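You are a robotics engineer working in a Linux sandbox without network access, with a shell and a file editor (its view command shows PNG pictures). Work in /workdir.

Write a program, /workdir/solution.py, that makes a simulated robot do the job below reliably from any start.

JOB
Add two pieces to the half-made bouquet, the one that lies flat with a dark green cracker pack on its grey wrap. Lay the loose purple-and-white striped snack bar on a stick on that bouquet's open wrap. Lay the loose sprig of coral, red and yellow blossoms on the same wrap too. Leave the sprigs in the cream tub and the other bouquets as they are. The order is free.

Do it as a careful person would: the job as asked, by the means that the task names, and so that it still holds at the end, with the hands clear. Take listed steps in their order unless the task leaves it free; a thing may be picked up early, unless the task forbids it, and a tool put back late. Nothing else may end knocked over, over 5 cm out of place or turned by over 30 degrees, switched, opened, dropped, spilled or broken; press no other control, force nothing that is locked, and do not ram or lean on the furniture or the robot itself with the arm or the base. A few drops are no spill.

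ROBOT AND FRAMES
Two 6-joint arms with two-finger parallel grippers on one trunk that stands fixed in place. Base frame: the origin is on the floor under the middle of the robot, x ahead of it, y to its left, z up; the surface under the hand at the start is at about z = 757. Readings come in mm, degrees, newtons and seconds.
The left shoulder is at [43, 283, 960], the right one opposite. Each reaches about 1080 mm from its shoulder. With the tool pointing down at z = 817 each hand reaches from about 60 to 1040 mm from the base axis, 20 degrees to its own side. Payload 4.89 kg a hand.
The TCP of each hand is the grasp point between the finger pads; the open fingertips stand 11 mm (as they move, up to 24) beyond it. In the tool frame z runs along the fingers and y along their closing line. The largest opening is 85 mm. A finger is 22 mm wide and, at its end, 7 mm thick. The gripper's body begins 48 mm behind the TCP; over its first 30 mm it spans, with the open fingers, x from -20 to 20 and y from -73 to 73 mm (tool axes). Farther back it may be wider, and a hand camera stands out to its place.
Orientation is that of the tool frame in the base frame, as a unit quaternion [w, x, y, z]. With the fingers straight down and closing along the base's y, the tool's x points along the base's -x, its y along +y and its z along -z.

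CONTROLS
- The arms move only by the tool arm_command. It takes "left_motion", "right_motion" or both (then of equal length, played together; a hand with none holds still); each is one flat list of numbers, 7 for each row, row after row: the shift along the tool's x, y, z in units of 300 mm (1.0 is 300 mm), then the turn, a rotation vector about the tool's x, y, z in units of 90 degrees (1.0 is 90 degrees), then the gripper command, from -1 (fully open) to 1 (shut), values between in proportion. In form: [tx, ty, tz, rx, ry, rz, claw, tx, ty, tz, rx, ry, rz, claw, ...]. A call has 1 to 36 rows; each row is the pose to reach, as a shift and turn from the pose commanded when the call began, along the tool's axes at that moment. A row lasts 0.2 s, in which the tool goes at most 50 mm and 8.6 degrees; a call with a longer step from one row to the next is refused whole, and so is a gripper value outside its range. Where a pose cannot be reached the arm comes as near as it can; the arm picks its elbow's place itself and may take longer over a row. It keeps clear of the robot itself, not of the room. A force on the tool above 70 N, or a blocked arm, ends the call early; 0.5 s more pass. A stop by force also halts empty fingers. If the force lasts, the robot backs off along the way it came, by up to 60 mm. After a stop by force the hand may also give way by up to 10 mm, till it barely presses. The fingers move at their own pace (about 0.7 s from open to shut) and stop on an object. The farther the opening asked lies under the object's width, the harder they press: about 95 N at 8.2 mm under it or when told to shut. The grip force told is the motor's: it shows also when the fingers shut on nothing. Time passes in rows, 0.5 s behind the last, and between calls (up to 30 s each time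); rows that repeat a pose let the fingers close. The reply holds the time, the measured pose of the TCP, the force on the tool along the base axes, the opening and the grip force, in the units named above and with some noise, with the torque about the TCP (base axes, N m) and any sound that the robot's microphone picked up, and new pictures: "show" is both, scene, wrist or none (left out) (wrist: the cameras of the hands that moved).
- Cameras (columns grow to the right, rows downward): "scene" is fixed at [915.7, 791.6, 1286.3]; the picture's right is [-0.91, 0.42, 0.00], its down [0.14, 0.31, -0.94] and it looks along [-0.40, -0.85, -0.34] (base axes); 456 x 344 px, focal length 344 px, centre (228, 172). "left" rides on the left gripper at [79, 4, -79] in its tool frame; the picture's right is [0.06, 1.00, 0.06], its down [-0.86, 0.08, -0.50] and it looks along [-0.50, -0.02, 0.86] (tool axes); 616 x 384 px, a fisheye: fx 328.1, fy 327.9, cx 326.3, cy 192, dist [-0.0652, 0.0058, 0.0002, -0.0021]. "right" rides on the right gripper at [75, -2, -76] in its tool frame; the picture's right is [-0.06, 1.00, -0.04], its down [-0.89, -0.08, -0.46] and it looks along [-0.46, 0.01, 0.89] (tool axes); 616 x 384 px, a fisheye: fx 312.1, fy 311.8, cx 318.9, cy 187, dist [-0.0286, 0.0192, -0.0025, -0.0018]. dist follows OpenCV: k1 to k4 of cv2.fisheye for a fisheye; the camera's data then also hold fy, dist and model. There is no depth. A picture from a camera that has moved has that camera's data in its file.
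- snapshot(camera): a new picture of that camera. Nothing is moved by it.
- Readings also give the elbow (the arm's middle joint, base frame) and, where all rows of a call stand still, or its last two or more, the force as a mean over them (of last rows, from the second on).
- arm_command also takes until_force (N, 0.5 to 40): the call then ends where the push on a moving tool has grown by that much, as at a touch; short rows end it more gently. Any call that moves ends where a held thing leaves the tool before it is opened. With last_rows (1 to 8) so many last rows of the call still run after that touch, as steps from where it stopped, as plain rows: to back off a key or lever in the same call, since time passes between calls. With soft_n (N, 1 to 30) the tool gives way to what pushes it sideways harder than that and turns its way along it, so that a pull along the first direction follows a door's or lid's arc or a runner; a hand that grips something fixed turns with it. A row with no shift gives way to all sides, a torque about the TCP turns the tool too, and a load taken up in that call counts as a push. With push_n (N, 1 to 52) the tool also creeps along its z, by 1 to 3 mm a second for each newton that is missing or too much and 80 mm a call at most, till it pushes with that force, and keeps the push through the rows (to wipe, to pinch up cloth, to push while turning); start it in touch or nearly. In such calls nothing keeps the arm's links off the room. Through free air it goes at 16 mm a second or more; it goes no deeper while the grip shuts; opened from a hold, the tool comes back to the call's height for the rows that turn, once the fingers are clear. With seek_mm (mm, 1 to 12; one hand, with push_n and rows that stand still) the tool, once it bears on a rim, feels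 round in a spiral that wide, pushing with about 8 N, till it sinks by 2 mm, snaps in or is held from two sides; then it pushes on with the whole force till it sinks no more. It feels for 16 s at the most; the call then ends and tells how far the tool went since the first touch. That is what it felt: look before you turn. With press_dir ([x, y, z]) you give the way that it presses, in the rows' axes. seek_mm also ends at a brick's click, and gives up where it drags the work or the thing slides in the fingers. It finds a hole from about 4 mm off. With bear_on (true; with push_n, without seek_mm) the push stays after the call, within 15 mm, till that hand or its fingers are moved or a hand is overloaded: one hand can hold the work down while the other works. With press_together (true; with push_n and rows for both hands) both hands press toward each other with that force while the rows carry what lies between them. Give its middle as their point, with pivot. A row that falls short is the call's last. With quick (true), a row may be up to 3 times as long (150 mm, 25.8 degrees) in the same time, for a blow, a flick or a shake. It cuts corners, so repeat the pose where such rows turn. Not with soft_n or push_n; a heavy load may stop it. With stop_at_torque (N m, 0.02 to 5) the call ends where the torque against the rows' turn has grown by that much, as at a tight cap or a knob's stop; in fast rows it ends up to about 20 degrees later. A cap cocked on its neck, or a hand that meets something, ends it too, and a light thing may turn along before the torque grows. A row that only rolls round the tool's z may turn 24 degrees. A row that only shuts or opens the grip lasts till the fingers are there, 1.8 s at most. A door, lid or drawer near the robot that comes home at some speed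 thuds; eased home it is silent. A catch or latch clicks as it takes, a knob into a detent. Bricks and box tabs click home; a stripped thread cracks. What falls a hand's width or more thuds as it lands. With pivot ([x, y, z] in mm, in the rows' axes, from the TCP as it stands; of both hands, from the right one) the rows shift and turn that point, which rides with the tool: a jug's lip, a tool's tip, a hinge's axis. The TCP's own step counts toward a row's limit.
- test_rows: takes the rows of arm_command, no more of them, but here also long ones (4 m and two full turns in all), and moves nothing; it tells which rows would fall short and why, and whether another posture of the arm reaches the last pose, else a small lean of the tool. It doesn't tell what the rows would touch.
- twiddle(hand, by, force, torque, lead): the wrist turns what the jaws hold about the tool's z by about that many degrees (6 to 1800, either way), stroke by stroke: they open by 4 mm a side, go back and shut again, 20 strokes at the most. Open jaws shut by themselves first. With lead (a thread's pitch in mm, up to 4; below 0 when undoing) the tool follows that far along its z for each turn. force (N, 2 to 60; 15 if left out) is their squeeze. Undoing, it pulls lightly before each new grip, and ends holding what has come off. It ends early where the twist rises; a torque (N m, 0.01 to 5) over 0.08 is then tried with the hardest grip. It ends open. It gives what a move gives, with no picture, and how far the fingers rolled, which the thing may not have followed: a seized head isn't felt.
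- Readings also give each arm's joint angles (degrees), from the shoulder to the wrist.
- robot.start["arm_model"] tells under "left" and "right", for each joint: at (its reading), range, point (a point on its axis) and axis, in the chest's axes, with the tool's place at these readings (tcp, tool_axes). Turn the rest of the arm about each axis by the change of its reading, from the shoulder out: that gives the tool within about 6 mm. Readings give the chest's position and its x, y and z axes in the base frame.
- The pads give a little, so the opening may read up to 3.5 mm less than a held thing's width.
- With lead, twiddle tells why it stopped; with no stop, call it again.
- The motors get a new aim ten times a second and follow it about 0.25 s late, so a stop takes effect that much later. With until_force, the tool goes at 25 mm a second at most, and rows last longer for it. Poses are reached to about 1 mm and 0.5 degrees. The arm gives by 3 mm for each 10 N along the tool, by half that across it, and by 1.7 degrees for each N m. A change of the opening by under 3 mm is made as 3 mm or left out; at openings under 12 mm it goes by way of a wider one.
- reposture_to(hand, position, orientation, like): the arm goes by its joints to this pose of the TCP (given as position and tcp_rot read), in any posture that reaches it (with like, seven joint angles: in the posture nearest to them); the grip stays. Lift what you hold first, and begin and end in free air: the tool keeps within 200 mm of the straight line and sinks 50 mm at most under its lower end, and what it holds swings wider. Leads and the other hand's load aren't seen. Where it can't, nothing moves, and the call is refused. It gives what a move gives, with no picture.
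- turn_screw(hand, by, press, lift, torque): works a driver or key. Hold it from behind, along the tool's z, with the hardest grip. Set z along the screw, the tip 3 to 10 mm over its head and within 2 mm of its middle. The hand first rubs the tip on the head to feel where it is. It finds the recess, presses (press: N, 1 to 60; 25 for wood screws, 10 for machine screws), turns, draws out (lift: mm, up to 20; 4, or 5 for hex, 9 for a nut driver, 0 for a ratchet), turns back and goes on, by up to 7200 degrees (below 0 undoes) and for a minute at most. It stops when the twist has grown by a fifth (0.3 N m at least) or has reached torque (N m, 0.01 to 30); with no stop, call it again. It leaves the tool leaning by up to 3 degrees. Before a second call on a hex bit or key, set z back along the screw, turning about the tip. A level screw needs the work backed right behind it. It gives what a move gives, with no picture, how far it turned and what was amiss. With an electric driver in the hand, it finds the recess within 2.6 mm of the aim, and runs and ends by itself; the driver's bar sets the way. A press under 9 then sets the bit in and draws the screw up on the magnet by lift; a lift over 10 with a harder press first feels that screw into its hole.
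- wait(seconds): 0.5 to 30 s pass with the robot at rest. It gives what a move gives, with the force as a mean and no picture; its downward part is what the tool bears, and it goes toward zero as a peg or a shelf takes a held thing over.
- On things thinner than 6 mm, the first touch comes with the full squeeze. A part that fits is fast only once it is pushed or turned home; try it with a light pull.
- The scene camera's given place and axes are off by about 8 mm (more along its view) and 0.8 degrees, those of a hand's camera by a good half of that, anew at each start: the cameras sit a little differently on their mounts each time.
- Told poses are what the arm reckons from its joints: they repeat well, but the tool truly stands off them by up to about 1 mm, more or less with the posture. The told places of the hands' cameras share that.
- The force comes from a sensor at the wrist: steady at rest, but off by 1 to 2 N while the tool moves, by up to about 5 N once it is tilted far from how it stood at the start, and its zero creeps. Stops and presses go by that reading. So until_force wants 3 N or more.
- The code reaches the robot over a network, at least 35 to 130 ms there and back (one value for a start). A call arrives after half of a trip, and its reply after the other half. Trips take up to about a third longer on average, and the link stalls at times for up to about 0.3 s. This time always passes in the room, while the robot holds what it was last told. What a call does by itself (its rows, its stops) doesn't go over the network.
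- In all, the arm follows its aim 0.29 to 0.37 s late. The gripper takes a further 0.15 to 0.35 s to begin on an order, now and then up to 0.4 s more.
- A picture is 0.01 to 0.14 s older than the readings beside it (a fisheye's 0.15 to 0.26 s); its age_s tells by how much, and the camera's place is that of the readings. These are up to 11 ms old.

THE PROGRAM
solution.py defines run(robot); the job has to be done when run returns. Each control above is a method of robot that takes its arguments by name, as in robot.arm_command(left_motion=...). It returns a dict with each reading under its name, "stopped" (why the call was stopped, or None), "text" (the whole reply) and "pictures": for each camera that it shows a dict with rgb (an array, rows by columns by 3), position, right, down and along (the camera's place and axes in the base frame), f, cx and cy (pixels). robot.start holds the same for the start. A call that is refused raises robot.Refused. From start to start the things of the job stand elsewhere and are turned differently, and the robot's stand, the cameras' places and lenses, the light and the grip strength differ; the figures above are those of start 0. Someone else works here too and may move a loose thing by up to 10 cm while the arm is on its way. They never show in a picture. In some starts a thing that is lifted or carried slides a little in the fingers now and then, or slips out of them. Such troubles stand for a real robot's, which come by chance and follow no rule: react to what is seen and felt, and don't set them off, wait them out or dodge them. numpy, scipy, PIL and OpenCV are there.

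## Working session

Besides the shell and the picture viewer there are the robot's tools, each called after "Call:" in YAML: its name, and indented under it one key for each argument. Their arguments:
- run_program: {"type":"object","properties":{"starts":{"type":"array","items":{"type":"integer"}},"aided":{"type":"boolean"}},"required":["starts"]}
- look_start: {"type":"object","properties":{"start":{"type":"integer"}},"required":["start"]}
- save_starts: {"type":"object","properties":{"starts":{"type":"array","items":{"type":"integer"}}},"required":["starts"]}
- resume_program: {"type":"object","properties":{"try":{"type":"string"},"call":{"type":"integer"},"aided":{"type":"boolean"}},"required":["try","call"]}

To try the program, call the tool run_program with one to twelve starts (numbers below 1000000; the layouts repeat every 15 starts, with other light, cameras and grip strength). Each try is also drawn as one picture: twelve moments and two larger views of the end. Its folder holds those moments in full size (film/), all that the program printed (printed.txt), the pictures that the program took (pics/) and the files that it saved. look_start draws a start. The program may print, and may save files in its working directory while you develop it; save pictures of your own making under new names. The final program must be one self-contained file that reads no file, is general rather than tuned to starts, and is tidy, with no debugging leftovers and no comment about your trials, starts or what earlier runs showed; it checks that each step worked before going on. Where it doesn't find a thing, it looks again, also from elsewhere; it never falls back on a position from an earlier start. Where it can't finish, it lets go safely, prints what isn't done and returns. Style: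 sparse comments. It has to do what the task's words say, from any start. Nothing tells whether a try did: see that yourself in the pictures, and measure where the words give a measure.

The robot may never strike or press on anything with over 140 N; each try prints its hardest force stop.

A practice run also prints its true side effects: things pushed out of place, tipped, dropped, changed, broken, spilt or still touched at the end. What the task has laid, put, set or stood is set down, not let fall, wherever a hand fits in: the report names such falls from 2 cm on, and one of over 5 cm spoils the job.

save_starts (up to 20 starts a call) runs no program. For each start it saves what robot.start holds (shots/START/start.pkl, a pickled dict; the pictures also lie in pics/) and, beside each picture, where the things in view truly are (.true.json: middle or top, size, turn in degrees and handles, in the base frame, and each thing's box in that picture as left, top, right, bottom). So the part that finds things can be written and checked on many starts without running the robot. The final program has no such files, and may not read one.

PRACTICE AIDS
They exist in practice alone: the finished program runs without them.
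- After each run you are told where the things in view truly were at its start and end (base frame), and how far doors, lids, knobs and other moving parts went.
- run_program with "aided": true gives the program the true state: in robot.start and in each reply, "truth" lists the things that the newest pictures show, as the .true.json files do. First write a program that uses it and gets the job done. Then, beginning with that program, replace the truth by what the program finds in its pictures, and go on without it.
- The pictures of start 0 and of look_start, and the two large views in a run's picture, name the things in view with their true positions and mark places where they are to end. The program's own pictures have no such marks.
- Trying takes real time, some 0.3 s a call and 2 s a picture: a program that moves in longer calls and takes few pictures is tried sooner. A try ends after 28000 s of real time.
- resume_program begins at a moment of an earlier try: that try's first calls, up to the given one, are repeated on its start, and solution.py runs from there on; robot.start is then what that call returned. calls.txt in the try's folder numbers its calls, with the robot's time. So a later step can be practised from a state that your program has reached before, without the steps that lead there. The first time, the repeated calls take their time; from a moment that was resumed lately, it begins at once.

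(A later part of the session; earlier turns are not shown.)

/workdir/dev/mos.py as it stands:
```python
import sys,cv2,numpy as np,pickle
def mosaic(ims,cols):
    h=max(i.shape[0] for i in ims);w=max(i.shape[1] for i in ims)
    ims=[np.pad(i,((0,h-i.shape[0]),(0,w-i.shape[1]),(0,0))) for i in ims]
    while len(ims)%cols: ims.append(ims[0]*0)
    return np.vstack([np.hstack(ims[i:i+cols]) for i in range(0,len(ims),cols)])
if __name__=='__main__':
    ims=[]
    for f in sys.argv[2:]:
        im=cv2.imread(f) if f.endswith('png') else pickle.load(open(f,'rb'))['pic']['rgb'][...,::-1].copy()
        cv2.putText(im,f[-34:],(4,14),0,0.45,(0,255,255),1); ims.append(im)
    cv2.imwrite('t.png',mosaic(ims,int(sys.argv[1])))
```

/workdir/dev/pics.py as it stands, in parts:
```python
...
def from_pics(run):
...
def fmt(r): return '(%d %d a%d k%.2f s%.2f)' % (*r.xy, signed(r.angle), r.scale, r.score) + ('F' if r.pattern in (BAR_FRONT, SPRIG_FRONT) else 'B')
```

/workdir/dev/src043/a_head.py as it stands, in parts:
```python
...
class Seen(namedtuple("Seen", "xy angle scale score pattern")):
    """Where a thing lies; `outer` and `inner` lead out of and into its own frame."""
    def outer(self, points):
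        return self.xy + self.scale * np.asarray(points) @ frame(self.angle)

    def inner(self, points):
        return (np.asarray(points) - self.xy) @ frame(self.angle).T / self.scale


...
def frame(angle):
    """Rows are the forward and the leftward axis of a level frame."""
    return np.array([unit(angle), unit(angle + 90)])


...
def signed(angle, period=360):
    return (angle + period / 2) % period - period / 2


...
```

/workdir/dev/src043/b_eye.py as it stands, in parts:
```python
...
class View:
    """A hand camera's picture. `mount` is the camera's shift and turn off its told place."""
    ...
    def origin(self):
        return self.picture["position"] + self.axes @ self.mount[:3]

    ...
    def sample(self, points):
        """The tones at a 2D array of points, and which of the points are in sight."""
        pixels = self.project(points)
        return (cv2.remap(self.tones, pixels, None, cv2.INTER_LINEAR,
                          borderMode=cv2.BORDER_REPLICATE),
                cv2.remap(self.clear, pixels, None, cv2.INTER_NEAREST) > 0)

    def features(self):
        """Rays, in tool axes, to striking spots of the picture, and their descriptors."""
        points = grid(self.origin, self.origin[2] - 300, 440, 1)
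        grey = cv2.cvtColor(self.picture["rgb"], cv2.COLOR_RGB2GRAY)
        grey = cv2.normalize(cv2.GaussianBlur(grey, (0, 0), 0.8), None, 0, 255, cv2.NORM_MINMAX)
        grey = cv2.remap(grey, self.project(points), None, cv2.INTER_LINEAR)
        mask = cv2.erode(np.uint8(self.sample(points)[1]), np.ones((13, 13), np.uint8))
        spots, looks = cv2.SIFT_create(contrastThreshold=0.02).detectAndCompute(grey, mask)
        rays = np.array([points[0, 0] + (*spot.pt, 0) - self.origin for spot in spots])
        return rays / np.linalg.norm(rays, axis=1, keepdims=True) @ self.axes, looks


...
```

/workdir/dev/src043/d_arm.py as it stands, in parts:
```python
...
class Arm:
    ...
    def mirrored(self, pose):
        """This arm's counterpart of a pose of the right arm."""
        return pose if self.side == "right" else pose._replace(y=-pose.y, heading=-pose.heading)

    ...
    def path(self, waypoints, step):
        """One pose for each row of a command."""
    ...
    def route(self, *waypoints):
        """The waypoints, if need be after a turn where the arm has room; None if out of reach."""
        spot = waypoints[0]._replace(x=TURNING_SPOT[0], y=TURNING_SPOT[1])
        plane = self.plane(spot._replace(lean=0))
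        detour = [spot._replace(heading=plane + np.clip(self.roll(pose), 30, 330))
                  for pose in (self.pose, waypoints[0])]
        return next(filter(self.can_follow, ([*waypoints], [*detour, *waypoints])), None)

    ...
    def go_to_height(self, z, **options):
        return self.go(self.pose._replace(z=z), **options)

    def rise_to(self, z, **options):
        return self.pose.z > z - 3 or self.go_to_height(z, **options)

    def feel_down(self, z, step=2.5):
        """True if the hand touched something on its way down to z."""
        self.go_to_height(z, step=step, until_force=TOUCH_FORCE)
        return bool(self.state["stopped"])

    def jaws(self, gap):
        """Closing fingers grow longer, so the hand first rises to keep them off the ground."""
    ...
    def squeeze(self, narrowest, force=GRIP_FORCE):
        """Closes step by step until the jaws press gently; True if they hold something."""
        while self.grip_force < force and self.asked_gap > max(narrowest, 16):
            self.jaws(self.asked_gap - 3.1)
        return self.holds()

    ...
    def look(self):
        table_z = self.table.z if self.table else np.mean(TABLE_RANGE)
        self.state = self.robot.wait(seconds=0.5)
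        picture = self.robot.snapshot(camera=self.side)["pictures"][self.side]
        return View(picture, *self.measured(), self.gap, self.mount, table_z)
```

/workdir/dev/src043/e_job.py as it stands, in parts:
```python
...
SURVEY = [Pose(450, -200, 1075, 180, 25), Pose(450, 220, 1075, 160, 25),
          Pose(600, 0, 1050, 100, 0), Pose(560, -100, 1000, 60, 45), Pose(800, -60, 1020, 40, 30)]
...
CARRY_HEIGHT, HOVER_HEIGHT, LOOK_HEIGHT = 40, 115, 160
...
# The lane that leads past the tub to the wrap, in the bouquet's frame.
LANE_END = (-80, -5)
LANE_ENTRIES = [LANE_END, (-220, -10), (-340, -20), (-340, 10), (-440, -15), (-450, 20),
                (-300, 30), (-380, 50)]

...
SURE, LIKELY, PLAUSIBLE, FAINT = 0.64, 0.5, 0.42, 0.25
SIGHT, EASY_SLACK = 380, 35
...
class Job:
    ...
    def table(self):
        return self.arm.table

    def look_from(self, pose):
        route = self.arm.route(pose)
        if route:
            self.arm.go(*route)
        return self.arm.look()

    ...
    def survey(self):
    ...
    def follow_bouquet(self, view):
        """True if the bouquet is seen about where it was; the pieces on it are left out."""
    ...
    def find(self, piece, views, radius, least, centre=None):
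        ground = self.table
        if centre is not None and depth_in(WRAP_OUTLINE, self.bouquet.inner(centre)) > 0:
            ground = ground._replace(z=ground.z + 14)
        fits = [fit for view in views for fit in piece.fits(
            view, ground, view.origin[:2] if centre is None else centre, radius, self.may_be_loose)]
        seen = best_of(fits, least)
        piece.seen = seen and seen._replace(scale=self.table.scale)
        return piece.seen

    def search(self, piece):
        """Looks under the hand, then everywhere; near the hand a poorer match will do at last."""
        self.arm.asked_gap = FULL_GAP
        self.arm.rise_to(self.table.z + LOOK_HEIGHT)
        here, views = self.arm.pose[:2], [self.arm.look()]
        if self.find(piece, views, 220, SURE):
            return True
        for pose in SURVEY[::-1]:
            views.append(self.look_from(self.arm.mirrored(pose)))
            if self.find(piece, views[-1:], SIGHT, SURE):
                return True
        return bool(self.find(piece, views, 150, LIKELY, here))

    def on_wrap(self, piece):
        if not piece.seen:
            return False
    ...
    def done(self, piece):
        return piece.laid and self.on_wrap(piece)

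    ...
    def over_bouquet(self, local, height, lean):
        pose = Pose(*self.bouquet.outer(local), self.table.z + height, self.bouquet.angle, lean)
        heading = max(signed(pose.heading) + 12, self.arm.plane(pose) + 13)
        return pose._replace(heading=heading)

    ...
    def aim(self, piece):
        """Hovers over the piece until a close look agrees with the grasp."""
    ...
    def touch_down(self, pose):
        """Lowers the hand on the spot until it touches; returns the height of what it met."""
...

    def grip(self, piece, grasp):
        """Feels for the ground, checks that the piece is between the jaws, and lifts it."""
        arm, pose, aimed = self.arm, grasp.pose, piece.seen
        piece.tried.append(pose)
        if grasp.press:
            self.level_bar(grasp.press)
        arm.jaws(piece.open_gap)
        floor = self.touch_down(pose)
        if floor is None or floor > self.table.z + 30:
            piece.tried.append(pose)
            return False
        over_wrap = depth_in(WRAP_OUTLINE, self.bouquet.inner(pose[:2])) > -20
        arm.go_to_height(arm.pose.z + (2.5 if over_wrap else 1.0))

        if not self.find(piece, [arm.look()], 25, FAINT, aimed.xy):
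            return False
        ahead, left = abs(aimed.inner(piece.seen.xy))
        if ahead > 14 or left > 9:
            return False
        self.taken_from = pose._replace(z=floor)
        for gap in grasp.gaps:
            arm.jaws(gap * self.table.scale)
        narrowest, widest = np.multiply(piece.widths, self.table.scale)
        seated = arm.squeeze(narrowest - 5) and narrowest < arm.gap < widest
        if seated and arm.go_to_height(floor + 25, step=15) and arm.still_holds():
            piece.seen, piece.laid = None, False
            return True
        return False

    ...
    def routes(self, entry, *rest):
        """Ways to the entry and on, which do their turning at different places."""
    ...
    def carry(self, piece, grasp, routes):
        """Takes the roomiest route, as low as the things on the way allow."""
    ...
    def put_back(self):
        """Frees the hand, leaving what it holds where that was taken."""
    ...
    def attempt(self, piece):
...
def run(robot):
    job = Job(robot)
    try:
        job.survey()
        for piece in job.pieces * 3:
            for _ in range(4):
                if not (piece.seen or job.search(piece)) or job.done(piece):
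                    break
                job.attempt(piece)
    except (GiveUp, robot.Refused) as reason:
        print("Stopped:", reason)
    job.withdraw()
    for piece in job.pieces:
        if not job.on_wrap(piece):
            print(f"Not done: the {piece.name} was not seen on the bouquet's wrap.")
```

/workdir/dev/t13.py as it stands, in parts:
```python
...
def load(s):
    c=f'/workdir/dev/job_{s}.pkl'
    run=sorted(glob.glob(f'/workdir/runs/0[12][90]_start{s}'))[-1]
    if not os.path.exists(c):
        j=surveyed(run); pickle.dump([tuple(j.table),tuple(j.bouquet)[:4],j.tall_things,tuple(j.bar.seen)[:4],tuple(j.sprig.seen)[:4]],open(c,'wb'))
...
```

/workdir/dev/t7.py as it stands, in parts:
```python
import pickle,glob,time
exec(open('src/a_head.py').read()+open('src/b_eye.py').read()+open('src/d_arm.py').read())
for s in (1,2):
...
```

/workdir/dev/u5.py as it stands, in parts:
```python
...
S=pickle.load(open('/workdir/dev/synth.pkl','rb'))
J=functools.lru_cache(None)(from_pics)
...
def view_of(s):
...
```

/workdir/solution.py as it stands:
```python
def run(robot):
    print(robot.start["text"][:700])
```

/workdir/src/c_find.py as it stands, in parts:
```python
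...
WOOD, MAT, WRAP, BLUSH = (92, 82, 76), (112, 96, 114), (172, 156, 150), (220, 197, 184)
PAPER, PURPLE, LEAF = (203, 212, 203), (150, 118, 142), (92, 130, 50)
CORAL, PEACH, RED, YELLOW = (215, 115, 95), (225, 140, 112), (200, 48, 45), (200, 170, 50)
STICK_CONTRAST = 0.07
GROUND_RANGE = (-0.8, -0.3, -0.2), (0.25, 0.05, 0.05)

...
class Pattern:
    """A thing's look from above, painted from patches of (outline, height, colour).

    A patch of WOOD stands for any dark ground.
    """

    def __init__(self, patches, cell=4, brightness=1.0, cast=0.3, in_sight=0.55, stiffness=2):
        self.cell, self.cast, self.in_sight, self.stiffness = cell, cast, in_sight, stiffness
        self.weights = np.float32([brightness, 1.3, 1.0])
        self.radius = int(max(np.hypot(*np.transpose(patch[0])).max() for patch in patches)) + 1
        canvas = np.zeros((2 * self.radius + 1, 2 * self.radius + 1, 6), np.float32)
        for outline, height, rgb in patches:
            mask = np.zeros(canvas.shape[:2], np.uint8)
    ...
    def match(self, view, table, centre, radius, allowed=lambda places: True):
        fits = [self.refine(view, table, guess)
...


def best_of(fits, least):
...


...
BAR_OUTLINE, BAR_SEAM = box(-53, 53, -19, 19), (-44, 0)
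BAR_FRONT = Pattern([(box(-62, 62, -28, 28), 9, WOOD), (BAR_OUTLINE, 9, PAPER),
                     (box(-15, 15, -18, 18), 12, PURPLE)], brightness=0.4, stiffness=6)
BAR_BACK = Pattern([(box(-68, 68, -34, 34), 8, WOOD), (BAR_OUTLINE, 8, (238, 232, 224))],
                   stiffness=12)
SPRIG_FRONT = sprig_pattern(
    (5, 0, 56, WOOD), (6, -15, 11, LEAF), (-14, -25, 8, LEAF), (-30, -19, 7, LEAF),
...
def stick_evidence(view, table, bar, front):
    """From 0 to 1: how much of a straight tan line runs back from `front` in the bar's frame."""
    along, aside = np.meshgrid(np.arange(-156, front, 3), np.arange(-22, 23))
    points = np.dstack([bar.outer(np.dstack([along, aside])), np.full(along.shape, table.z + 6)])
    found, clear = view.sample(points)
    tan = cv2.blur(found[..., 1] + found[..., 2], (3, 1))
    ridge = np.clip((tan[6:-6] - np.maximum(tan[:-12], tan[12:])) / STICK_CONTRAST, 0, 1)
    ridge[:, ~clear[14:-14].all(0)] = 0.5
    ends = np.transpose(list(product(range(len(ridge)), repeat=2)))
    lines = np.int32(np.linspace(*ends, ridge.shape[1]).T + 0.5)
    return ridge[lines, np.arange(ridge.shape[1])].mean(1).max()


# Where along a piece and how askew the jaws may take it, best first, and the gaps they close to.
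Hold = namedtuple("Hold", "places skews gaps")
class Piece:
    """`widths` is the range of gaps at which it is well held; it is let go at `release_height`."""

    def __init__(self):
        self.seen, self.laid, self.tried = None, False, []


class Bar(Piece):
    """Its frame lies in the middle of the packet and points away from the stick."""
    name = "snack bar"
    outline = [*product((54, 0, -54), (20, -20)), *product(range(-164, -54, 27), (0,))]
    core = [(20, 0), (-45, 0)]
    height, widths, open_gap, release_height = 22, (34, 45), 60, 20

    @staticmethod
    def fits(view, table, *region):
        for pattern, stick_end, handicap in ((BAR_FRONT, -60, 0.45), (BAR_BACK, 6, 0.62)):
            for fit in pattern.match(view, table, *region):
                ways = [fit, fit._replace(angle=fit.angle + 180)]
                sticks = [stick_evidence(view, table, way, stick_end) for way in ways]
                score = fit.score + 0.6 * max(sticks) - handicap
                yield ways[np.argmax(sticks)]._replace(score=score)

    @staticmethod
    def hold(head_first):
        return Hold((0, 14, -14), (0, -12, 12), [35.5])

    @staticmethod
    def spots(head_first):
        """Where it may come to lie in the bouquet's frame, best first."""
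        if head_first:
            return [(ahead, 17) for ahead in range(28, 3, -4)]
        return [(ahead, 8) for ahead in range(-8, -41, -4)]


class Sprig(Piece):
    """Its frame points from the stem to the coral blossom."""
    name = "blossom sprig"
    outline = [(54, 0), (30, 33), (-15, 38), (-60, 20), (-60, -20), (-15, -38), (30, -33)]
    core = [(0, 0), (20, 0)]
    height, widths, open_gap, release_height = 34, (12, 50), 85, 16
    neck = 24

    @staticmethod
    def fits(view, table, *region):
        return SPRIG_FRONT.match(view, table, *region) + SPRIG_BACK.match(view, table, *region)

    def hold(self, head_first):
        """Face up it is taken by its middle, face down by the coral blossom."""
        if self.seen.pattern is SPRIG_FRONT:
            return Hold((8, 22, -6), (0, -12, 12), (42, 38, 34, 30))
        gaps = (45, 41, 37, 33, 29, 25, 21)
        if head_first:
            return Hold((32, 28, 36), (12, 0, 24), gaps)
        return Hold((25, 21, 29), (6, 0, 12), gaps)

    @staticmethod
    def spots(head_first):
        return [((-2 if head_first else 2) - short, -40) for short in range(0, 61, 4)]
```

```bash
cd /workdir && python3 - <<'E'
import sys; sys.path.insert(0,'dev'); from sub import sub, between
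sub('src/c_find.py',
('STICK_CONTRAST = 0.07\n','STICK_CONTRAST, STRIPE_CONTRAST = 0.07, 0.035\n'),
('''    A patch of WOOD stands for any dark ground.
''','''    A patch of WOOD stands for any dark ground. `cast` weighs a shift of all its tones alike.
'''),
('''BAR_FRONT = Pattern([(box(-62, 62, -28, 28), 9, WOOD), (BAR_OUTLINE, 9, PAPER),
                     (box(-15, 15, -18, 18), 12, PURPLE)], brightness=0.4, stiffness=6)
BAR_BACK = Pattern([(box(-68, 68, -34, 34), 8, WOOD), (BAR_OUTLINE, 8, (238, 232, 224))],
                   stiffness=12)
''','''BAR_FRONT = Pattern([(box(-58, 58, -24, 24), 9, WOOD), (BAR_OUTLINE, 9, PAPER),
                     (box(-15, 15, -18, 18), 12, PURPLE)], brightness=0.33, stiffness=6)
# Only the print and the stick, which show on pale ground too.
BAR_BACK = Pattern([
    (box(-46, 46, -13, 13), 9, (204, 198, 196)), (box(-37, 40, -13, -2), 9, (198, 186, 187)),
    (box(0, 41, 4, 13), 9, (202, 200, 190)), (box(-33, -21, 5, 13), 9, (158, 154, 145)),
    (box(34, 39, 5, 13), 9, (138, 131, 125)), (box(-46, 10, 0, 2), 11, (178, 152, 113)),
], brightness=0.35, cast=0.03, stiffness=6)
'''),
('''    along, aside = np.meshgrid(np.arange(-156, front, 3), np.arange(-22, 23))
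    points = np.dstack([bar.outer(np.dstack([along, aside])), np.full(along.shape, table.z + 6)])
    found, clear = view.sample(points)
''','''    found, clear = view.patch(bar, range(-156, front, 3), range(-22, 23), table.z + 6)
'''),
('''# Where along a piece and how askew''','''def stripe_evidence(view, table, bar):
    """From 0 to 1: how clearly green stripes cross the ends of the packet that are in sight."""
    swings = []
    for end in (range(-46, -19), range(20, 47)):
        found, clear = view.patch(bar, end, range(-12, 13, 3), table.z + 10)
        red = found[..., 1].mean(0)
        bend = red[5:-5] - (red[:-10] + red[10:]) / 2
        if clear.mean() > 0.7:
            swings.append(min(bend.max(), -bend.min()))
    return np.clip(np.mean(swings or 0) / STRIPE_CONTRAST, 0, 1)


# Where along a piece and how askew'''),
('''    """`widths` is the range of gaps at which it is well held; it is let go at `release_height`."""

    def __init__(self):
        self.seen, self.laid, self.tried = None, False, []
''','''    """`widths` is the range of gaps at which it is well held; it is let go at `release_height`."""

    def __init__(self):
        self.seen, self.laid, self.tried, self.missed = None, False, [], []

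    def doubted(self, fit):
        """A match counts for less where the jaws have closed on nothing."""
        misses = sum(np.linalg.norm(fit.xy - place) < 15 for place in self.missed)
        return fit._replace(score=fit.score - self.doubt * misses)
'''),
('''    height, widths, open_gap, release_height = 22, (34, 45), 60, 20
''','''    height, widths, open_gap, release_height = 22, (34, 45), 60, 20
    doubt = 0.25
'''),
('''        for pattern, stick_end, handicap in ((BAR_FRONT, -60, 0.45), (BAR_BACK, 6, 0.62)):
            for fit in pattern.match(view, table, *region):
                ways = [fit, fit._replace(angle=fit.angle + 180)]
                sticks = [stick_evidence(view, table, way, stick_end) for way in ways]
                score = fit.score + 0.6 * max(sticks) - handicap
                yield ways[np.argmax(sticks)]._replace(score=score)
''','''        for fit in BAR_FRONT.match(view, table, *region):
            ways = [fit, fit._replace(angle=fit.angle + 180)]
            sticks = [stick_evidence(view, table, way, -60) for way in ways]
            score = fit.score + 0.6 * max(sticks) + 0.2 * stripe_evidence(view, table, fit) - 0.58
            yield ways[np.argmax(sticks)]._replace(score=score)
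        for fit in BAR_BACK.match(view, table, *region):
            yield fit._replace(score=fit.score + 0.25 * stick_evidence(view, table, fit, 6) - 0.23)
'''),
('''    neck = 24
''','''    doubt, neck = 0.04, 24
'''))
sub('src/b_eye.py',
('''    def features(self):''','''    def patch(self, seen, along, aside, z):
        """Samples a level grid in a thing's own frame."""
        places = seen.outer(np.dstack(np.meshgrid(along, aside)))
        return self.sample(np.insert(places, 2, z, axis=-1))

    def features(self):'''))
sub('src/e_job.py',
('''        seen = best_of(fits, least)
        piece.seen = seen and''','''        seen = best_of(map(piece.doubted, fits), least)
        piece.seen = seen and'''),
('''        here, views = self.arm.pose[:2], [self.arm.look()]
        if self.find(piece, views, 220, SURE):
            return True
        for pose in SURVEY[::-1]:
            views.append(self.look_from(self.arm.mirrored(pose)))
            if self.find(piece, views[-1:], SIGHT, SURE):
                return True
        return bool(self.find(piece, views, 150, LIKELY, here))
''','''        here, views = self.arm.pose[:2], [self.arm.look()]
        if self.find(piece, views, 220, SURE):
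            return True
        lane = [self.over_bouquet(spot, LOOK_HEIGHT + 30, 25)
                for spot in LANE_SPOTS if self.arm.side == "right"]
        for pose in lane + [self.arm.mirrored(pose) for pose in SURVEY[::-1]]:
            views.append(self.look_from(pose))
            if self.find(piece, views[-1:], SIGHT, SURE):
                return True
        return bool(self.find(piece, views, 150, LIKELY, here))
'''),
('''LANE_END = (-80, -5)
''','''LANE_END = (-80, -5)
LANE_SPOTS = [(-330, -30), (-170, -30)]
'''),
('''        seated = arm.squeeze(narrowest - 5) and narrowest < arm.gap < widest
        if seated and arm''','''        if not arm.squeeze(narrowest - 5):
            piece.missed.append(piece.seen.xy)
            return False
        if narrowest < arm.gap < widest and arm'''),
('''            for _ in range(4):
                if not (piece.seen or job.search(piece)) or job.done(piece):
                    break
                job.attempt(piece)
''','''            attempts = 0
            while (piece.seen or job.search(piece)) and not job.done(piece) and attempts < 5:
                job.attempt(piece)
                attempts += 1
'''))
E
cat > dev/u13.py <<'E'
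exec(open('/workdir/dev/u8.py').read().split("if __name__=='__main__':\n    for name")[0])
R2=[(r,n,*x) for r,o in L.items() for n,x in o.items() if n<=31 and (r,n) not in [a[:2] for a in R]]
def job(a):
    if isinstance(a,int):
        s=S[a]; j,v=view_of(s); c,r=(s['xy']+(5,3),25) if s['h']<100 else (v.origin[:2],SIGHT)
        F=list(Bar.fits(v,j.table,c,r,j.may_be_loose)); xy,ang=s['xy'],s['angle']; tag=(('gripB' if s['h']<100 else 'realB') if 'real' in s else 'syn'+'BF'[s['front']])
        if s['other'] is not None: F=[f for f in F if np.linalg.norm(f.xy-s['other'])>70]
        who=(s['run'][4:],s['n'],a)
    else:
        r,n,tag,g,h,f=a; j=J(r); v=j.view(n,g); tb=j.table._replace(z=j.table.z+14*(tag=='inspect'))
        F=list(Bar.fits(v,tb,*((f[0],25) if tag=='grip' else (f[0],130) if tag in('aim','inspect') else (v.origin[:2],SIGHT)),j.may_be_loose))
        if n<=31: tag='survey'; f=max((x[3] for m,x in L[r].items() if m<=26 and x[3]),key=lambda f:f[3])
        xy,ang=f[0],f[1]; who=(r[4:],n,-1)
    pos=max([f.score for f in F if np.linalg.norm(f.xy-xy)<15 and abs(signed(f.angle-ang))<15],default=0)
    neg=max([(f.score,f.pattern is BAR_FRONT,*np.int32(j.bouquet.inner(f.xy))) for f in F if np.linalg.norm(f.xy-xy)>25],default=(0,0,0,0))
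    return tag,who,pos,neg
with Pool(2) as p: D=p.map(job,[*range(len(S)),*R,*R2],8)
for t in sorted({d[0] for d in D}):
    d=[x for x in D if x[0]==t]; print(t,len(d),'pos',np.percentile([x[2] for x in d],[0,5,10,25,50]).round(2),'neg',np.percentile([x[3][0] for x in d],[50,90,100]).round(2))
print('survey best',sorted(round(max(x[2] for x in D if x[0]=='survey' and x[1][0]==r[4:] and x[1][1]<=26),2) for r in L)[:6])
for x in sorted(D,key=lambda x:-x[3][0])[:8]: print(x[0],x[1],'%.2f'%x[2],'%.2f %d %d %d'%x[3])
print([(x[1][1],'%.2f/%.2f'%(x[2],x[3][0])) for x in D if x[0] in('realB','gripB')])
E
python3 dev/u13.py
```

```text
aim 28 pos [0.8  0.87 0.94 1.   1.04] neg [0.25 0.36 0.51]
grip 38 pos [0.23 0.52 0.57 0.62 0.75] neg [0. 0. 0.]
gripB 3 pos [0.37 0.37 0.37 0.38 0.39] neg [0.   0.17 0.21]
inspect 36 pos [0.75 0.84 0.88 0.93 0.99] neg [0.21 0.51 0.61]
realB 20 pos [-1.1  -1.1  -0.11  0.52  0.74] neg [0.41 0.46 0.49]
search 16 pos [0.79 0.79 0.81 0.85 1.03] neg [0.32 0.43 0.54]
survey 179 pos [-1.28  0.    0.    0.    0.  ] neg [0.34 0.45 0.61]
synB 96 pos [0.6  0.67 0.69 0.74 0.78] neg [0.42 0.48 0.71]
synF 96 pos [0.   0.62 0.74 0.82 0.98] neg [0.37 0.5  0.66]
survey best [np.float64(0.84), np.float64(0.94), np.float64(0.94), np.float64(0.95), np.float64(0.96), np.float64(0.97)]
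synB ('start4000', np.int64(25), 5) 0.84 0.71 1 -274 -51
synF ('start4000', np.int64(82), 0) 0.74 0.66 1 -109 6
synB ('start5007', np.int64(16), 85) 0.72 0.62 1 -113 -23
synB ('start200014', np.int64(25), 133) 0.66 0.61 1 -112 -220
synB ('start200014', np.int64(25), 129) 0.76 0.61 1 -112 -220
survey ('start200014', 25, -1) 0.00 0.61 1 -112 -220
inspect ('start5019', 126, -1) 0.90 0.61 1 -112 -6
synF ('start200011', np.int64(125), 104) 0.00 0.59 1 -116 -14
[(61, '0.86/0.49'), (66, '0.84/0.48'), (76, '0.37/0.00'), (82, '0.83/0.46'), (87, '0.74/0.41'), (97, '0.39/0.00'), (106, '0.76/0.42'), (111, '0.81/0.25'), (115, '0.80/0.43'), (120, '0.73/0.35'), (187, '0.83/0.26'), (191, '0.78/0.45'), (195, '0.74/0.45'), (226, '0.00/0.37'), (230, '0.71/0.27'), (234, '0.00/0.42'), (239, '0.69/0.25'), (252, '-1.10/0.37'), (275, '-1.10/0.41'), (299, '0.00/0.43'), (56, '0.71/0.39'), (61, '0.89/0.29'), (71, '0.44/0.21')]
```

```bash
cd /workdir && cat > dev/resume.py <<'E'
# solution.py that goes on from a surveyed state: python3 dev/resume.py RUN
exec(open('/workdir/dev/pics.py').read())
j=from_pics(sys.argv[1]); r=lambda a:np.round(a,3).tolist()
src=''.join(open(f).read() for f in sorted(glob.glob('/workdir/src/*.py')))
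open('/workdir/solution.py','w').write(src+f'''

def _restored(j):
    j.arm.mount[:] = {r(j.arm.mount)}
    j.arm.table = Table({j.table.z:.2f}, np.float32({r(j.table.tone)}), {j.table.scale:.3f})
    j.bouquet = Seen(np.array({r(j.bouquet.xy)}), {j.bouquet.angle:.2f}, {j.bouquet.scale:.3f}, 1, BOUQUET)
    j.tall_things = [(np.array(o), h) for o, h in {[(r(o),float(h)) for o,h in j.tall_things]}]
    j.neighbours = [(j.bouquet.outer(o), 400) for o in NEIGHBOUR_OUTLINES]
Job.survey = _restored
'''+open('/workdir/dev/hook.py').read())
E
python3 dev/resume.py 043_start200018
```

```text
(no output)
```

Call:
resume_program:
  try: "043_start200018"
  call: 149

```text
start 200018: the program ran to its end; ended at 911 s after 565 calls; force stops 0; side effects: none; picture: runs/045_start200018/film.png
truly, at the start (base frame, mm): coconut bar on a stick middle [369.0, 329.0, 671.0], turned -59.0 degrees; half-made bouquet middle [901.0, -117.0, 684.0], turned -34.0 degrees; coral blossom sprig middle [325.0, 153.0, 677.0], turned 60.0 degrees; card trimming middle [597.0, -235.0, 666.0], turned 25.0 degrees; card trimming middle [603.0, -257.0, 666.0], turned -57.0 degrees; green film offcut middle [606.0, -263.0, 664.0], its own corners [[593.0, -243.0, 665.0], [594.0, -284.0, 664.0], [619.0, -284.0, 664.0], [618.0, -242.0, 664.0]], 100% lying open; card trimming middle [579.0, -244.0, 666.0], turned 61.0 degrees; card trimming middle [590.0, -269.0, 666.0], turned -26.0 degrees; card trimming middle [593.0, -286.0, 667.0], turned 10.0 degrees; beige film offcut middle [566.0, -266.0, 664.0], its own corners [[559.0, -253.0, 664.0], [560.0, -280.0, 664.0], [573.0, -280.0, 664.0], [572.0, -252.0, 664.0]], 100% lying open; orange carrying handle middle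 [467.0, -310.0, 726.0], turned to -0.0 degrees (shut 0.0, open 95.0); card trimming middle [578.0, -301.0, 666.0], turned -28.0 degrees; card trimming middle [600.0, -317.0, 667.0], turned -7.0 degrees; pink film offcut middle [566.0, -296.0, 664.0], its own corners [[561.0, -288.0, 664.0], [562.0, -304.0, 664.0], [572.0, -303.0, 664.0], [571.0, -288.0, 664.0]], 100% lying open; card trimming middle [599.0, -319.0, 667.0], turned -80.0 degrees; pink play banknote middle [739.0, -192.0, 665.0], its own corners [[662.0, -190.0, 664.0], [685.0, -246.0, 664.0], [816.0, -193.0, 664.0], [793.0, -137.0, 664.0]], 100% lying open
truly, at the end (base frame, mm): coconut bar on a stick middle [777.0, -145.0, 679.0], turned -31.0 degrees; half-made bouquet middle [874.0, -70.0, 684.0], turned -23.0 degrees; coral blossom sprig middle [913.0, -111.0, 689.0], turned 14.0 degrees; lobed leaf sprig middle [773.0, -30.0, 721.0], turned -19.0 degrees; jasmine sprig middle [804.0, -11.0, 719.0], turned 13.0 degrees; lilac blossom sprig middle [804.0, 34.0, 712.0], turned -66.0 degrees; cream flower tub middle [766.0, 19.0, 706.0], turned -76.0 degrees; white blossom sprig middle [763.0, 48.0, 699.0], turned 47.0 degrees; long foliage bunch middle [772.0, -8.0, 683.0], turned -77.0 degrees; coconut bar bouquet middle [1067.0, -126.0, 815.0], turned -92.0 degrees; jasmine wafer bouquet middle [993.0, -271.0, 799.0], turned -117.0 degrees; short foliage bunch middle [791.0, 54.0, 679.0], turned -77.0 degrees; pink play banknote middle [735.0, -187.0, 665.0], its own corners [[658.0, -190.0, 664.0], [685.0, -245.0, 664.0], [812.0, -184.0, 664.0], [786.0, -129.0, 664.0]], 100% lying open; fanned money bouquet middle [1142.0, -130.0, 858.0], turned -96.0 degrees; cream wafer bouquet middle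 [1064.0, -303.0, 806.0], turned -93.0 degrees; spare owl topper middle [905.0, -222.0, 665.0], turned 6.0 degrees
truly, parts that move: orange carrying handle turns from 0 (shut) to 95 (open) degrees: -0 at the start, -0 to -0 on the way, -0 at the end; craft case lid turns from 0 (shut) to 112 (open) degrees: -0 at the start, -0 to -0 on the way, -0 at the end; orange clasp turns from 0 (shut) to 80 (open) degrees: -0 at the start, -0 to -0 on the way, -0 at the end
bar(822 -131 a31 s0.85) bar(824 -130 a32 s0.76) aim(h32 l30 nat0) touch11.4 touch10.3 bar(824 -131 a28 s0.45) grip[t250 [ 823 -130  681   32   30]  the held thing left the tool;] 23mm 0N => [-89   5]
bar(816 -116 a29 s0.75) bar(815 -116 a29 s0.73) aim(h29 l30 nat0) touch11.3 touch8.9 bar(816 -117 a28 s0.43) grip[t288 [ 816 -116  680   30   30]  the held thing left the tool;] 22mm 0N => [-93  23]
barN barN aimN[t293 [ 817 -117  780   28   30] ] => -
barN bar(811 -102 a35 s0.91) barN bar(807 -105 a32 s0.45) aim(h44 l36 nat-14) touch10.9 touch5.8 barN grip[t325 [ 797 -112  668   44   36] ] 60mm 0N => -
barN bar(810 -102 a37 s0.91) bar(807 -105 a35 s0.65) aim(h47 l30 nat-14) touch10.6 touch5.1 bar(806 -106 a37 s0.37) grip[t363 [ 798 -112  676   47   30] ] 20mm 2N => [-101   38]
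rigN rigN rigN rigN rig(324 150 a-108 s0.83) rig(323 152 a-108 s0.94) aim(h251 l30 nat8) touch-1.3 rig(322 152 a-109 s0.83) grip 22mm 44N bring[t439 [360 100 705 220  29]  the held thing left the tool;] 17mm 0N => -
rigN rigN rigN rigN rigN rig(330 -161 a-19 s0.83) rig(328 -163 a-19 s0.93) aim(h160 l30 rev8) touch-1.0 rig(328 -162 a-19 s0.88) grip 25mm 41N bqNONE bq(891 -80 a25 s0.59) bring 24mm 32N downF40 downF14 rig(914 -114 a-153 s0.88) bq(883 -77 a25 s0.53) => [ 13 -53]
barN barN aimN[t531 [ 806 -105  779   49   35] ] => -
barN barN barN barN barN barN barN barN bar(797 -103 a61 s0.61) barN barN aimN[t569 [ 796 -102  778   61   29] ] => -
barN barN barN barN barN barN barN barN bar(797 -103 a62 s0.60) barN barN aimN[t607 [ 796 -103  778   62   29] ] => -
barN barN barN barN barN barN barN barN bar(797 -103 a61 s0.61) barN barN aimN[t646 [ 796 -102  779   61   29] ] => -
barN barN barN barN barN barN barN barN bar(797 -103 a61 s0.61) barN barN aimN[t684 [ 797 -102  780   62   29] ] => -
barN barN barN barN barN barN barN barN bar(800 -102 a60 s0.60) barN barN aimN[t722 [ 800 -100  781   60   30] ] => -
barN barN barN barN barN barN barN barN bar(797 -103 a61 s0.58) barN barN aimN[t760 [ 797 -105  778   61   29] ] => -
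barN barN barN barN barN barN barN barN bar(800 -102 a60 s0.58) barN barN aimN[t798 [799 -99 779  61  29] ] => -
barN barN barN barN barN barN barN barN bar(800 -102 a60 s0.61) barN barN aimN[t836 [ 801 -102  781   60   30] ] => -
barN barN barN barN barN barN barN barN bar(797 -102 a62 s0.59) barN barN aimN[t874 [ 797 -104  780   62   29] ] => -
barN barN barN barN barN barN barN barN bar(797 -103 a61 s0.60) Not done: the snack bar was not seen on the bouquet's wrap.
```

```bash
cd /workdir && R=runs/045_start200018; python3 dev/mos.py 3 $(ls $R/v*.pkl | sed -n '1p;2p;3p;5p;7p;9p') && cat > dev/u14.py <<'E'
exec(open('/workdir/dev/pics.py').read())
j=from_pics('043_start200018')
for f in sorted(glob.glob('runs/045_start200018/v??_*.pkl'))[:int(sys.argv[1])]:
    d=pickle.load(open(f,'rb')); v=View(d['pic'],d['position'],d['axes'],d['gap'],j.arm.mount,j.table.z)
    print(f.split('/')[-1],*[fmt(x)+'[%.2f %.2f %.2f]'%(x.pattern.score(v,j.table,x),stick_evidence(v,j.table,x,-60),stripe_evidence(v,j.table,x)) for x in sorted(Bar.fits(v,j.table,v.origin[:2],220,j.may_be_loose),key=lambda f:-f.score)[:3]])
E
python3 dev/u14.py 12
```

```text
v01_search.pkl (822 -131 a31 k0.86 s0.85)F[0.84 0.64 1.00] (760 -147 a2 k0.88 s0.27)F[0.49 0.50 0.30] (761 -169 a-154 k0.84 s0.15)B[0.33 0.04 0.36]
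v02_aim.pkl (823 -131 a31 k0.87 s0.79)F[0.83 0.58 1.00] (804 -192 a124 k0.88 s0.28)F[0.54 0.52 0.06] (975 -130 a83 k0.87 s0.04)B[0.27 0.02 0.10]
v03_grip.pkl (821 -132 a30 k0.89 s0.45)F[0.53 0.50 1.00] (974 -150 a8 k0.87 s0.03)B[0.22 0.27 0.09] (973 -138 a81 k0.87 s0.02)B[0.24 0.07 0.05]
v04_aim.pkl (814 -115 a30 k0.86 s0.78)F[0.82 0.58 1.00] (810 -158 a24 k0.87 s0.32)F[0.58 0.50 0.10] (997 -31 a73 k0.86 s0.04)B[0.26 0.11 0.19]
v05_aim.pkl (814 -116 a30 k0.86 s0.76)F[0.79 0.58 1.00] (800 -189 a128 k0.87 s0.30)F[0.60 0.46 0.05] (967 -122 a82 k0.88 s0.03)B[0.25 0.05 0.16]
v06_grip.pkl (814 -118 a27 k0.89 s0.43)F[0.51 0.50 1.00] (875 -145 a45 k0.87 s0.14)B[0.21 0.50 0.05] (969 -136 a77 k0.87 s0.05)B[0.26 0.14 0.13]
v07_aim.pkl (808 -106 a30 k0.86 s0.68)F[0.72 0.56 1.00] (808 -150 a23 k0.87 s0.36)F[0.62 0.50 0.12] (799 -182 a-48 k0.87 s0.32)F[0.58 0.48 0.15]
v08_search.pkl (808 -107 a28 k0.86 s0.70)F[0.70 0.67 0.89] (807 -150 a24 k0.88 s0.38)F[0.64 0.51 0.11] (749 -131 a15 k0.88 s0.30)F[0.51 0.50 0.35]
v09_search.pkl (811 -102 a35 k0.87 s0.91)F[0.84 1.00 0.27] (800 -290 a-57 k0.87 s0.18)B[0.27 0.22 0.17] (618 -282 a86 k0.87 s0.18)B[0.27 0.50 0.09]
v10_aim.pkl (807 -105 a32 k0.86 s0.70)F[0.75 0.55 1.00] (831 -165 a75 k0.87 s0.25)F[0.52 0.50 0.08] (808 -155 a36 k0.90 s0.21)F[0.47 0.50 0.08]
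v11_grip.pkl (806 -105 a37 k0.87 s0.50)F[0.58 0.50 1.00] (1015 -179 a100 k0.93 s0.26)F[0.51 0.50 0.15] (964 -193 a112 k0.91 s0.22)F[0.50 0.50 0.00]
v12_search.pkl (807 -105 a34 k0.86 s0.81)F[0.81 0.64 1.00] (984 -28 a92 k0.88 s0.08)B[0.30 0.16 0.00] (895 -19 a22 k0.86 s0.06)B[0.26 0.01 0.05]
```

View /workdir/t.png

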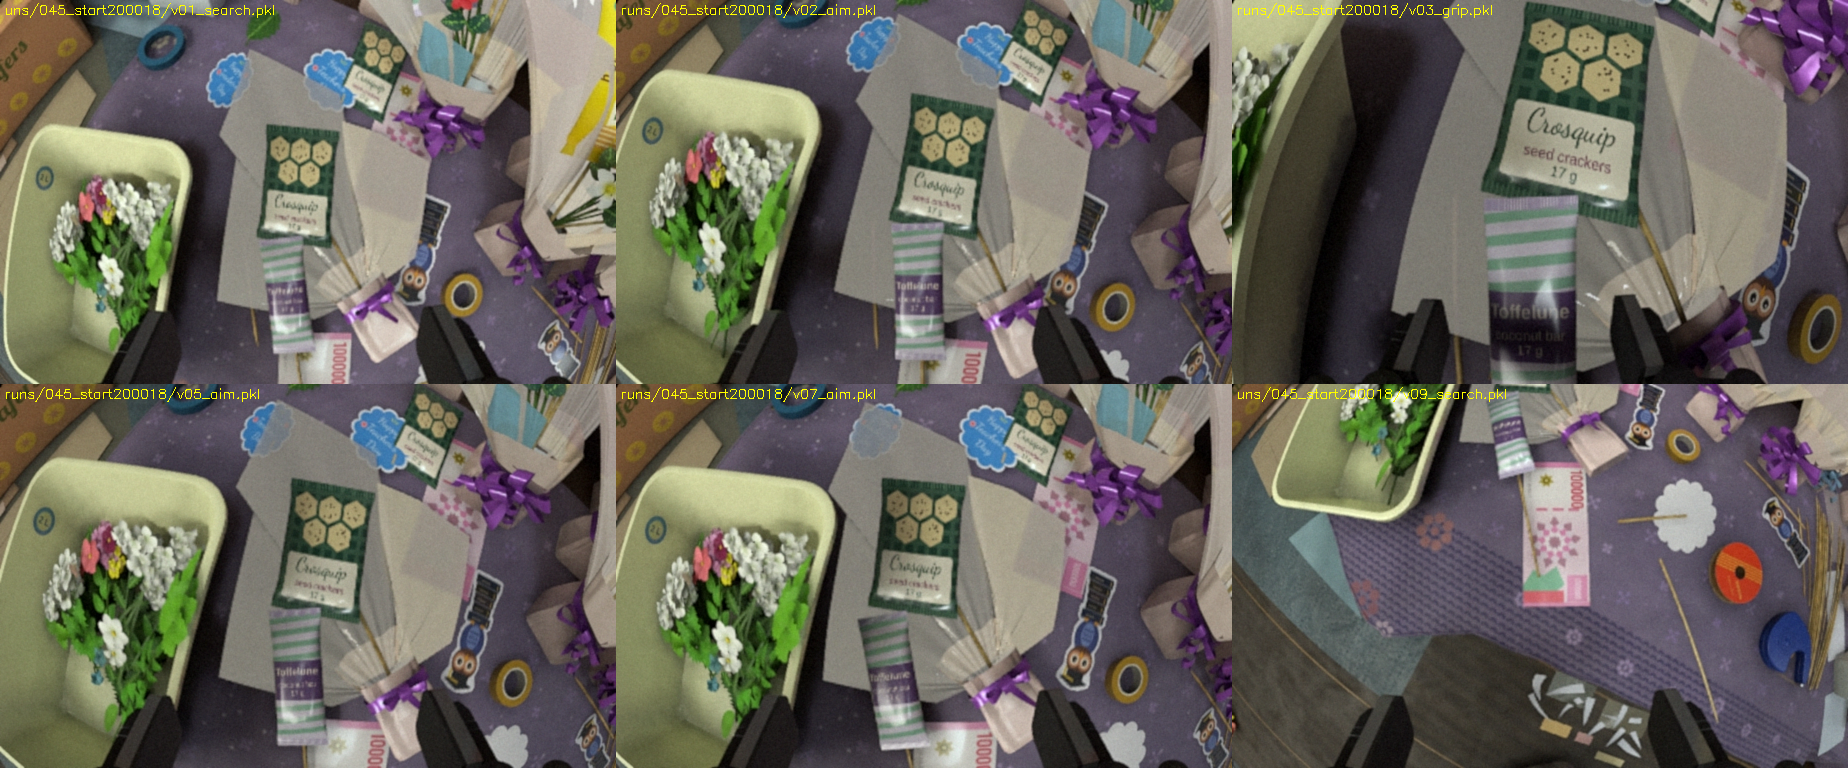

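```bash
cd /workdir && python3 dev/resume.py 043_start200014 && cat >> solution.py <<'E'


def run(robot):
    j = Job(robot); j.survey(); a = j.arm; S = j.table.scale; print('S', S)
    a.go(*a.route(j.over_bouquet((-140, 20), 60, 15))); a.jaws(0)
    for x in (-150, -112, -97, -80, -60, -40, 0, 40):
        out = []
        for y in ((20,) if x < -140 else (65, 45, 25, 10, -5, -20, -35, -55)):
            if y < -40 and x < -50: continue
            a.go(j.over_bouquet((x, y), 36, 15)); a.feel_down(j.table.z - 10)
            out.append('%d:%.1f' % (y, a.pose.z - j.table.z)); f = a.state['right_wrist_force'][2]
            a.go_to_height(j.table.z + 36)
        print(x, *out, 'f%.0f' % f)
    a.go_to_height(j.table.z + 150); a.look()
E
sed -n 24,28p runs/043_start200014/calls.txt
```

```text
24 26.3 s arm_command
25 27.4 s wait
26 27.6 s snapshot
27 34.6 s test_rows
28 39.0 s arm_command
```

Call:
resume_program:
  try: "043_start200014"
  call: 26

```text
start 200014: the program ran to its end; ended at 320 s after 165 calls; force stops 0; side effects: sprig clover was pushed out of place; picture: runs/046_start200014/film.png
truly, at the start (base frame, mm): coconut bar on a stick middle [357.0, 245.0, 684.0], turned 92.0 degrees; half-made bouquet middle [890.0, 10.0, 697.0], turned -26.0 degrees; coral blossom sprig middle [436.0, 32.0, 690.0], turned -109.0 degrees; sealed wafer carton middle [750.0, 447.0, 744.0], turned -101.0 degrees; piece of cardboard middle [733.0, 304.0, 678.0], turned -88.0 degrees; orange carrying handle middle [484.0, -251.0, 739.0], turned to -0.0 degrees (shut 0.0, open 95.0); craft case lid middle [478.0, -258.0, 729.0], turned to -0.0 degrees (shut 0.0, open 112.0); white blossom sprig middle [730.0, 155.0, 712.0], turned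 55.0 degrees; card trimming middle [587.0, -161.0, 679.0], turned 69.0 degrees; card trimming middle [604.0, -150.0, 679.0], turned 33.0 degrees; beige film offcut middle [577.0, -185.0, 677.0], its own corners [[568.0, -173.0, 677.0], [573.0, -200.0, 677.0], [586.0, -198.0, 677.0], [581.0, -170.0, 677.0]], 100% lying open; lilac blossom sprig middle [772.0, 147.0, 725.0], turned -58.0 degrees; card trimming middle [613.0, -171.0, 679.0], turned -49.0 degrees; short foliage bunch middle [757.0, 165.0, 692.0], turned -69.0 degrees; green film offcut middle [615.0, -178.0, 677.0], its own corners [[598.0, -161.0, 678.0], [607.0, -200.0, 677.0], [632.0, -195.0, 677.0], [622.0, -154.0, 677.0]], 100% lying open; card trimming middle [606.0, -198.0, 679.0], turned -3.0 degrees
truly, at the end (base frame, mm): coconut bar on a stick middle [357.0, 245.0, 684.0], turned 92.0 degrees; half-made bouquet middle [903.0, -8.0, 698.0], turned -30.0 degrees; coral blossom sprig middle [436.0, 32.0, 690.0], turned -109.0 degrees; coconut bar bouquet middle [1057.0, 26.0, 829.0], turned -85.0 degrees; jasmine wafer bouquet middle [1003.0, -130.0, 812.0], turned -108.0 degrees; half-hidden play banknote middle [987.0, -29.0, 677.0], its own corners [[911.0, -18.0, 677.0], [926.0, -77.0, 677.0], [1064.0, -40.0, 677.0], [1048.0, 19.0, 677.0]], 100% lying open; spare owl topper middle [908.0, -93.0, 677.0], turned 14.0 degrees; cream wafer bouquet middle [1078.0, -152.0, 820.0], turned -85.0 degrees; blue greeting topper middle [1002.0, 59.0, 680.0], turned 39.0 degrees; fanned money bouquet middle [1133.0, 31.0, 872.0], turned -89.0 degrees; cracker pack middle [1038.0, 30.0, 680.0], turned 14.0 degrees; short skewer middle [820.0, 9.0, 678.0], turned -155.0 degrees; clear tape roll middle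 [883.0, -159.0, 682.0], turned -63.0 degrees; short skewer middle [801.0, 15.0, 678.0], turned -141.0 degrees; small blue topper middle [952.0, 143.0, 677.0], turned 18.0 degrees; jasmine sprig middle [770.0, 120.0, 731.0], turned 19.0 degrees
truly, parts that move: orange carrying handle turns from 0 (shut) to 95 (open) degrees: -0 at the start, -0 to -0 on the way, -0 at the end; craft case lid turns from 0 (shut) to 112 (open) degrees: -0 at the start, -0 to -0 on the way, -0 at the end; orange clasp turns from 0 (shut) to 80 (open) degrees: -0 at the start, -0 to -0 on the way, -0 at the end
z678.0 S0.89 bq(889 11 a22 s1.00) tall2[[477, -256], [735, 125]]
S 0.887
-150 20:-1.0 f1
-112 65:35.5 45:12.2 25:-0.6 10:-0.1 -5:0.3 -20:1.3 -35:0.7 f1
-97 65:30.5 45:8.2 25:3.0 10:2.7 -5:3.2 -20:4.5 -35:7.6 f1
-80 65:26.6 45:3.9 25:3.5 10:2.4 -5:1.3 -20:1.3 -35:10.7 f2
-60 65:27.2 45:3.8 25:4.2 10:3.8 -5:2.7 -20:6.6 -35:6.8 f1
-40 65:24.7 45:3.5 25:9.8 10:9.0 -5:10.8 -20:12.5 -35:14.7 -55:13.4 f2
0 65:19.5 45:2.0 25:9.9 10:11.9 -5:13.9 -20:16.3 -35:16.2 -55:4.7 f0
40 65:11.8 45:1.2 25:9.9 10:11.9 -5:12.8 -20:13.2 -35:12.6 -55:4.6 f2
```

```bash
cd /workdir && python3 - <<'E'
import sys; sys.path.insert(0,'dev'); from sub import sub, between
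sub('src/c_find.py',
('''    doubt = 0.25
''','''    doubt, snug_gap = 0.25, 48
'''))
sub('src/e_job.py',
('''        ahead, left = abs(aimed.inner(piece.seen.xy))
        if ahead > 14 or left > 9:
            return False
''','''        ahead, left = aimed.inner(piece.seen.xy)
        if abs(ahead) > 14 or abs(left) > 9:
            return False
        if piece is self.bar and floor > self.table.z + 3:
            floor = self.nestle(aimed.outer((grasp.at, left))) or floor
'''),
('''    def grip(self, piece, grasp):''','''    def nestle(self, place):
        """On uneven ground the fingertips get lower when they come down close beside the bar."""
        arm = self.arm
        arm.go_to_height(arm.pose.z + 5)
        arm.go(arm.pose._replace(x=place[0], y=place[1]))
        arm.jaws(Bar.snug_gap * self.table.scale)
        floor = self.touch_down(arm.pose)
        arm.go_to_height(arm.pose.z + 1.5)
        return floor

    def grip(self, piece, grasp):'''))
E
cat > dev/drops.py <<'E'


def run(robot):
    j = Job(robot); j.survey(); a = j.arm; p = getattr(j, PIECE)
    for drop in [*DROPS, None]:
        for k in range(4):
            if not (p.seen or j.search(p)): print('LOST'); return
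            print('at', np.int32(j.bouquet.inner(p.seen.xy)), end=' ')
            g = j.aim(p)
            if g and j.grip(p, g): break
            j.put_back(); print('FAIL')
        else: return
        print('OK'); p.tried, p.missed = [], []
        if drop is None: break
        end = j.over_bouquet(LANE_END, 0, g.pose.lean)
        j.carry(p, g, [r for e in LANE_ENTRIES for r in j.routes(j.over_bouquet(e, 0, g.pose.lean), end)])
        a.go(j.over_bouquet(drop, 66, g.pose.lean)); a.jaws(60)
        a.rise_to(j.table.z + LOOK_HEIGHT); v = a.look(); j.find(p, [v], 220, SURE); j.follow_bouquet(v)
    j.put_back()
E
python3 dev/resume.py 043_start200011 && cat dev/drops.py >> solution.py && echo "PIECE='bar'; DROPS=[(-80,-5),(-90,5),(-105,-5),(-65,-5),(-80,-15),(-120,-15),(-50,0),(-80,15)]" >> solution.py; sed -n 24,28p runs/043_start200011/calls.txt
```

```text
24 27.6 s arm_command
25 28.8 s wait
26 28.9 s snapshot
27 35.9 s test_rows
28 42.5 s arm_command
```

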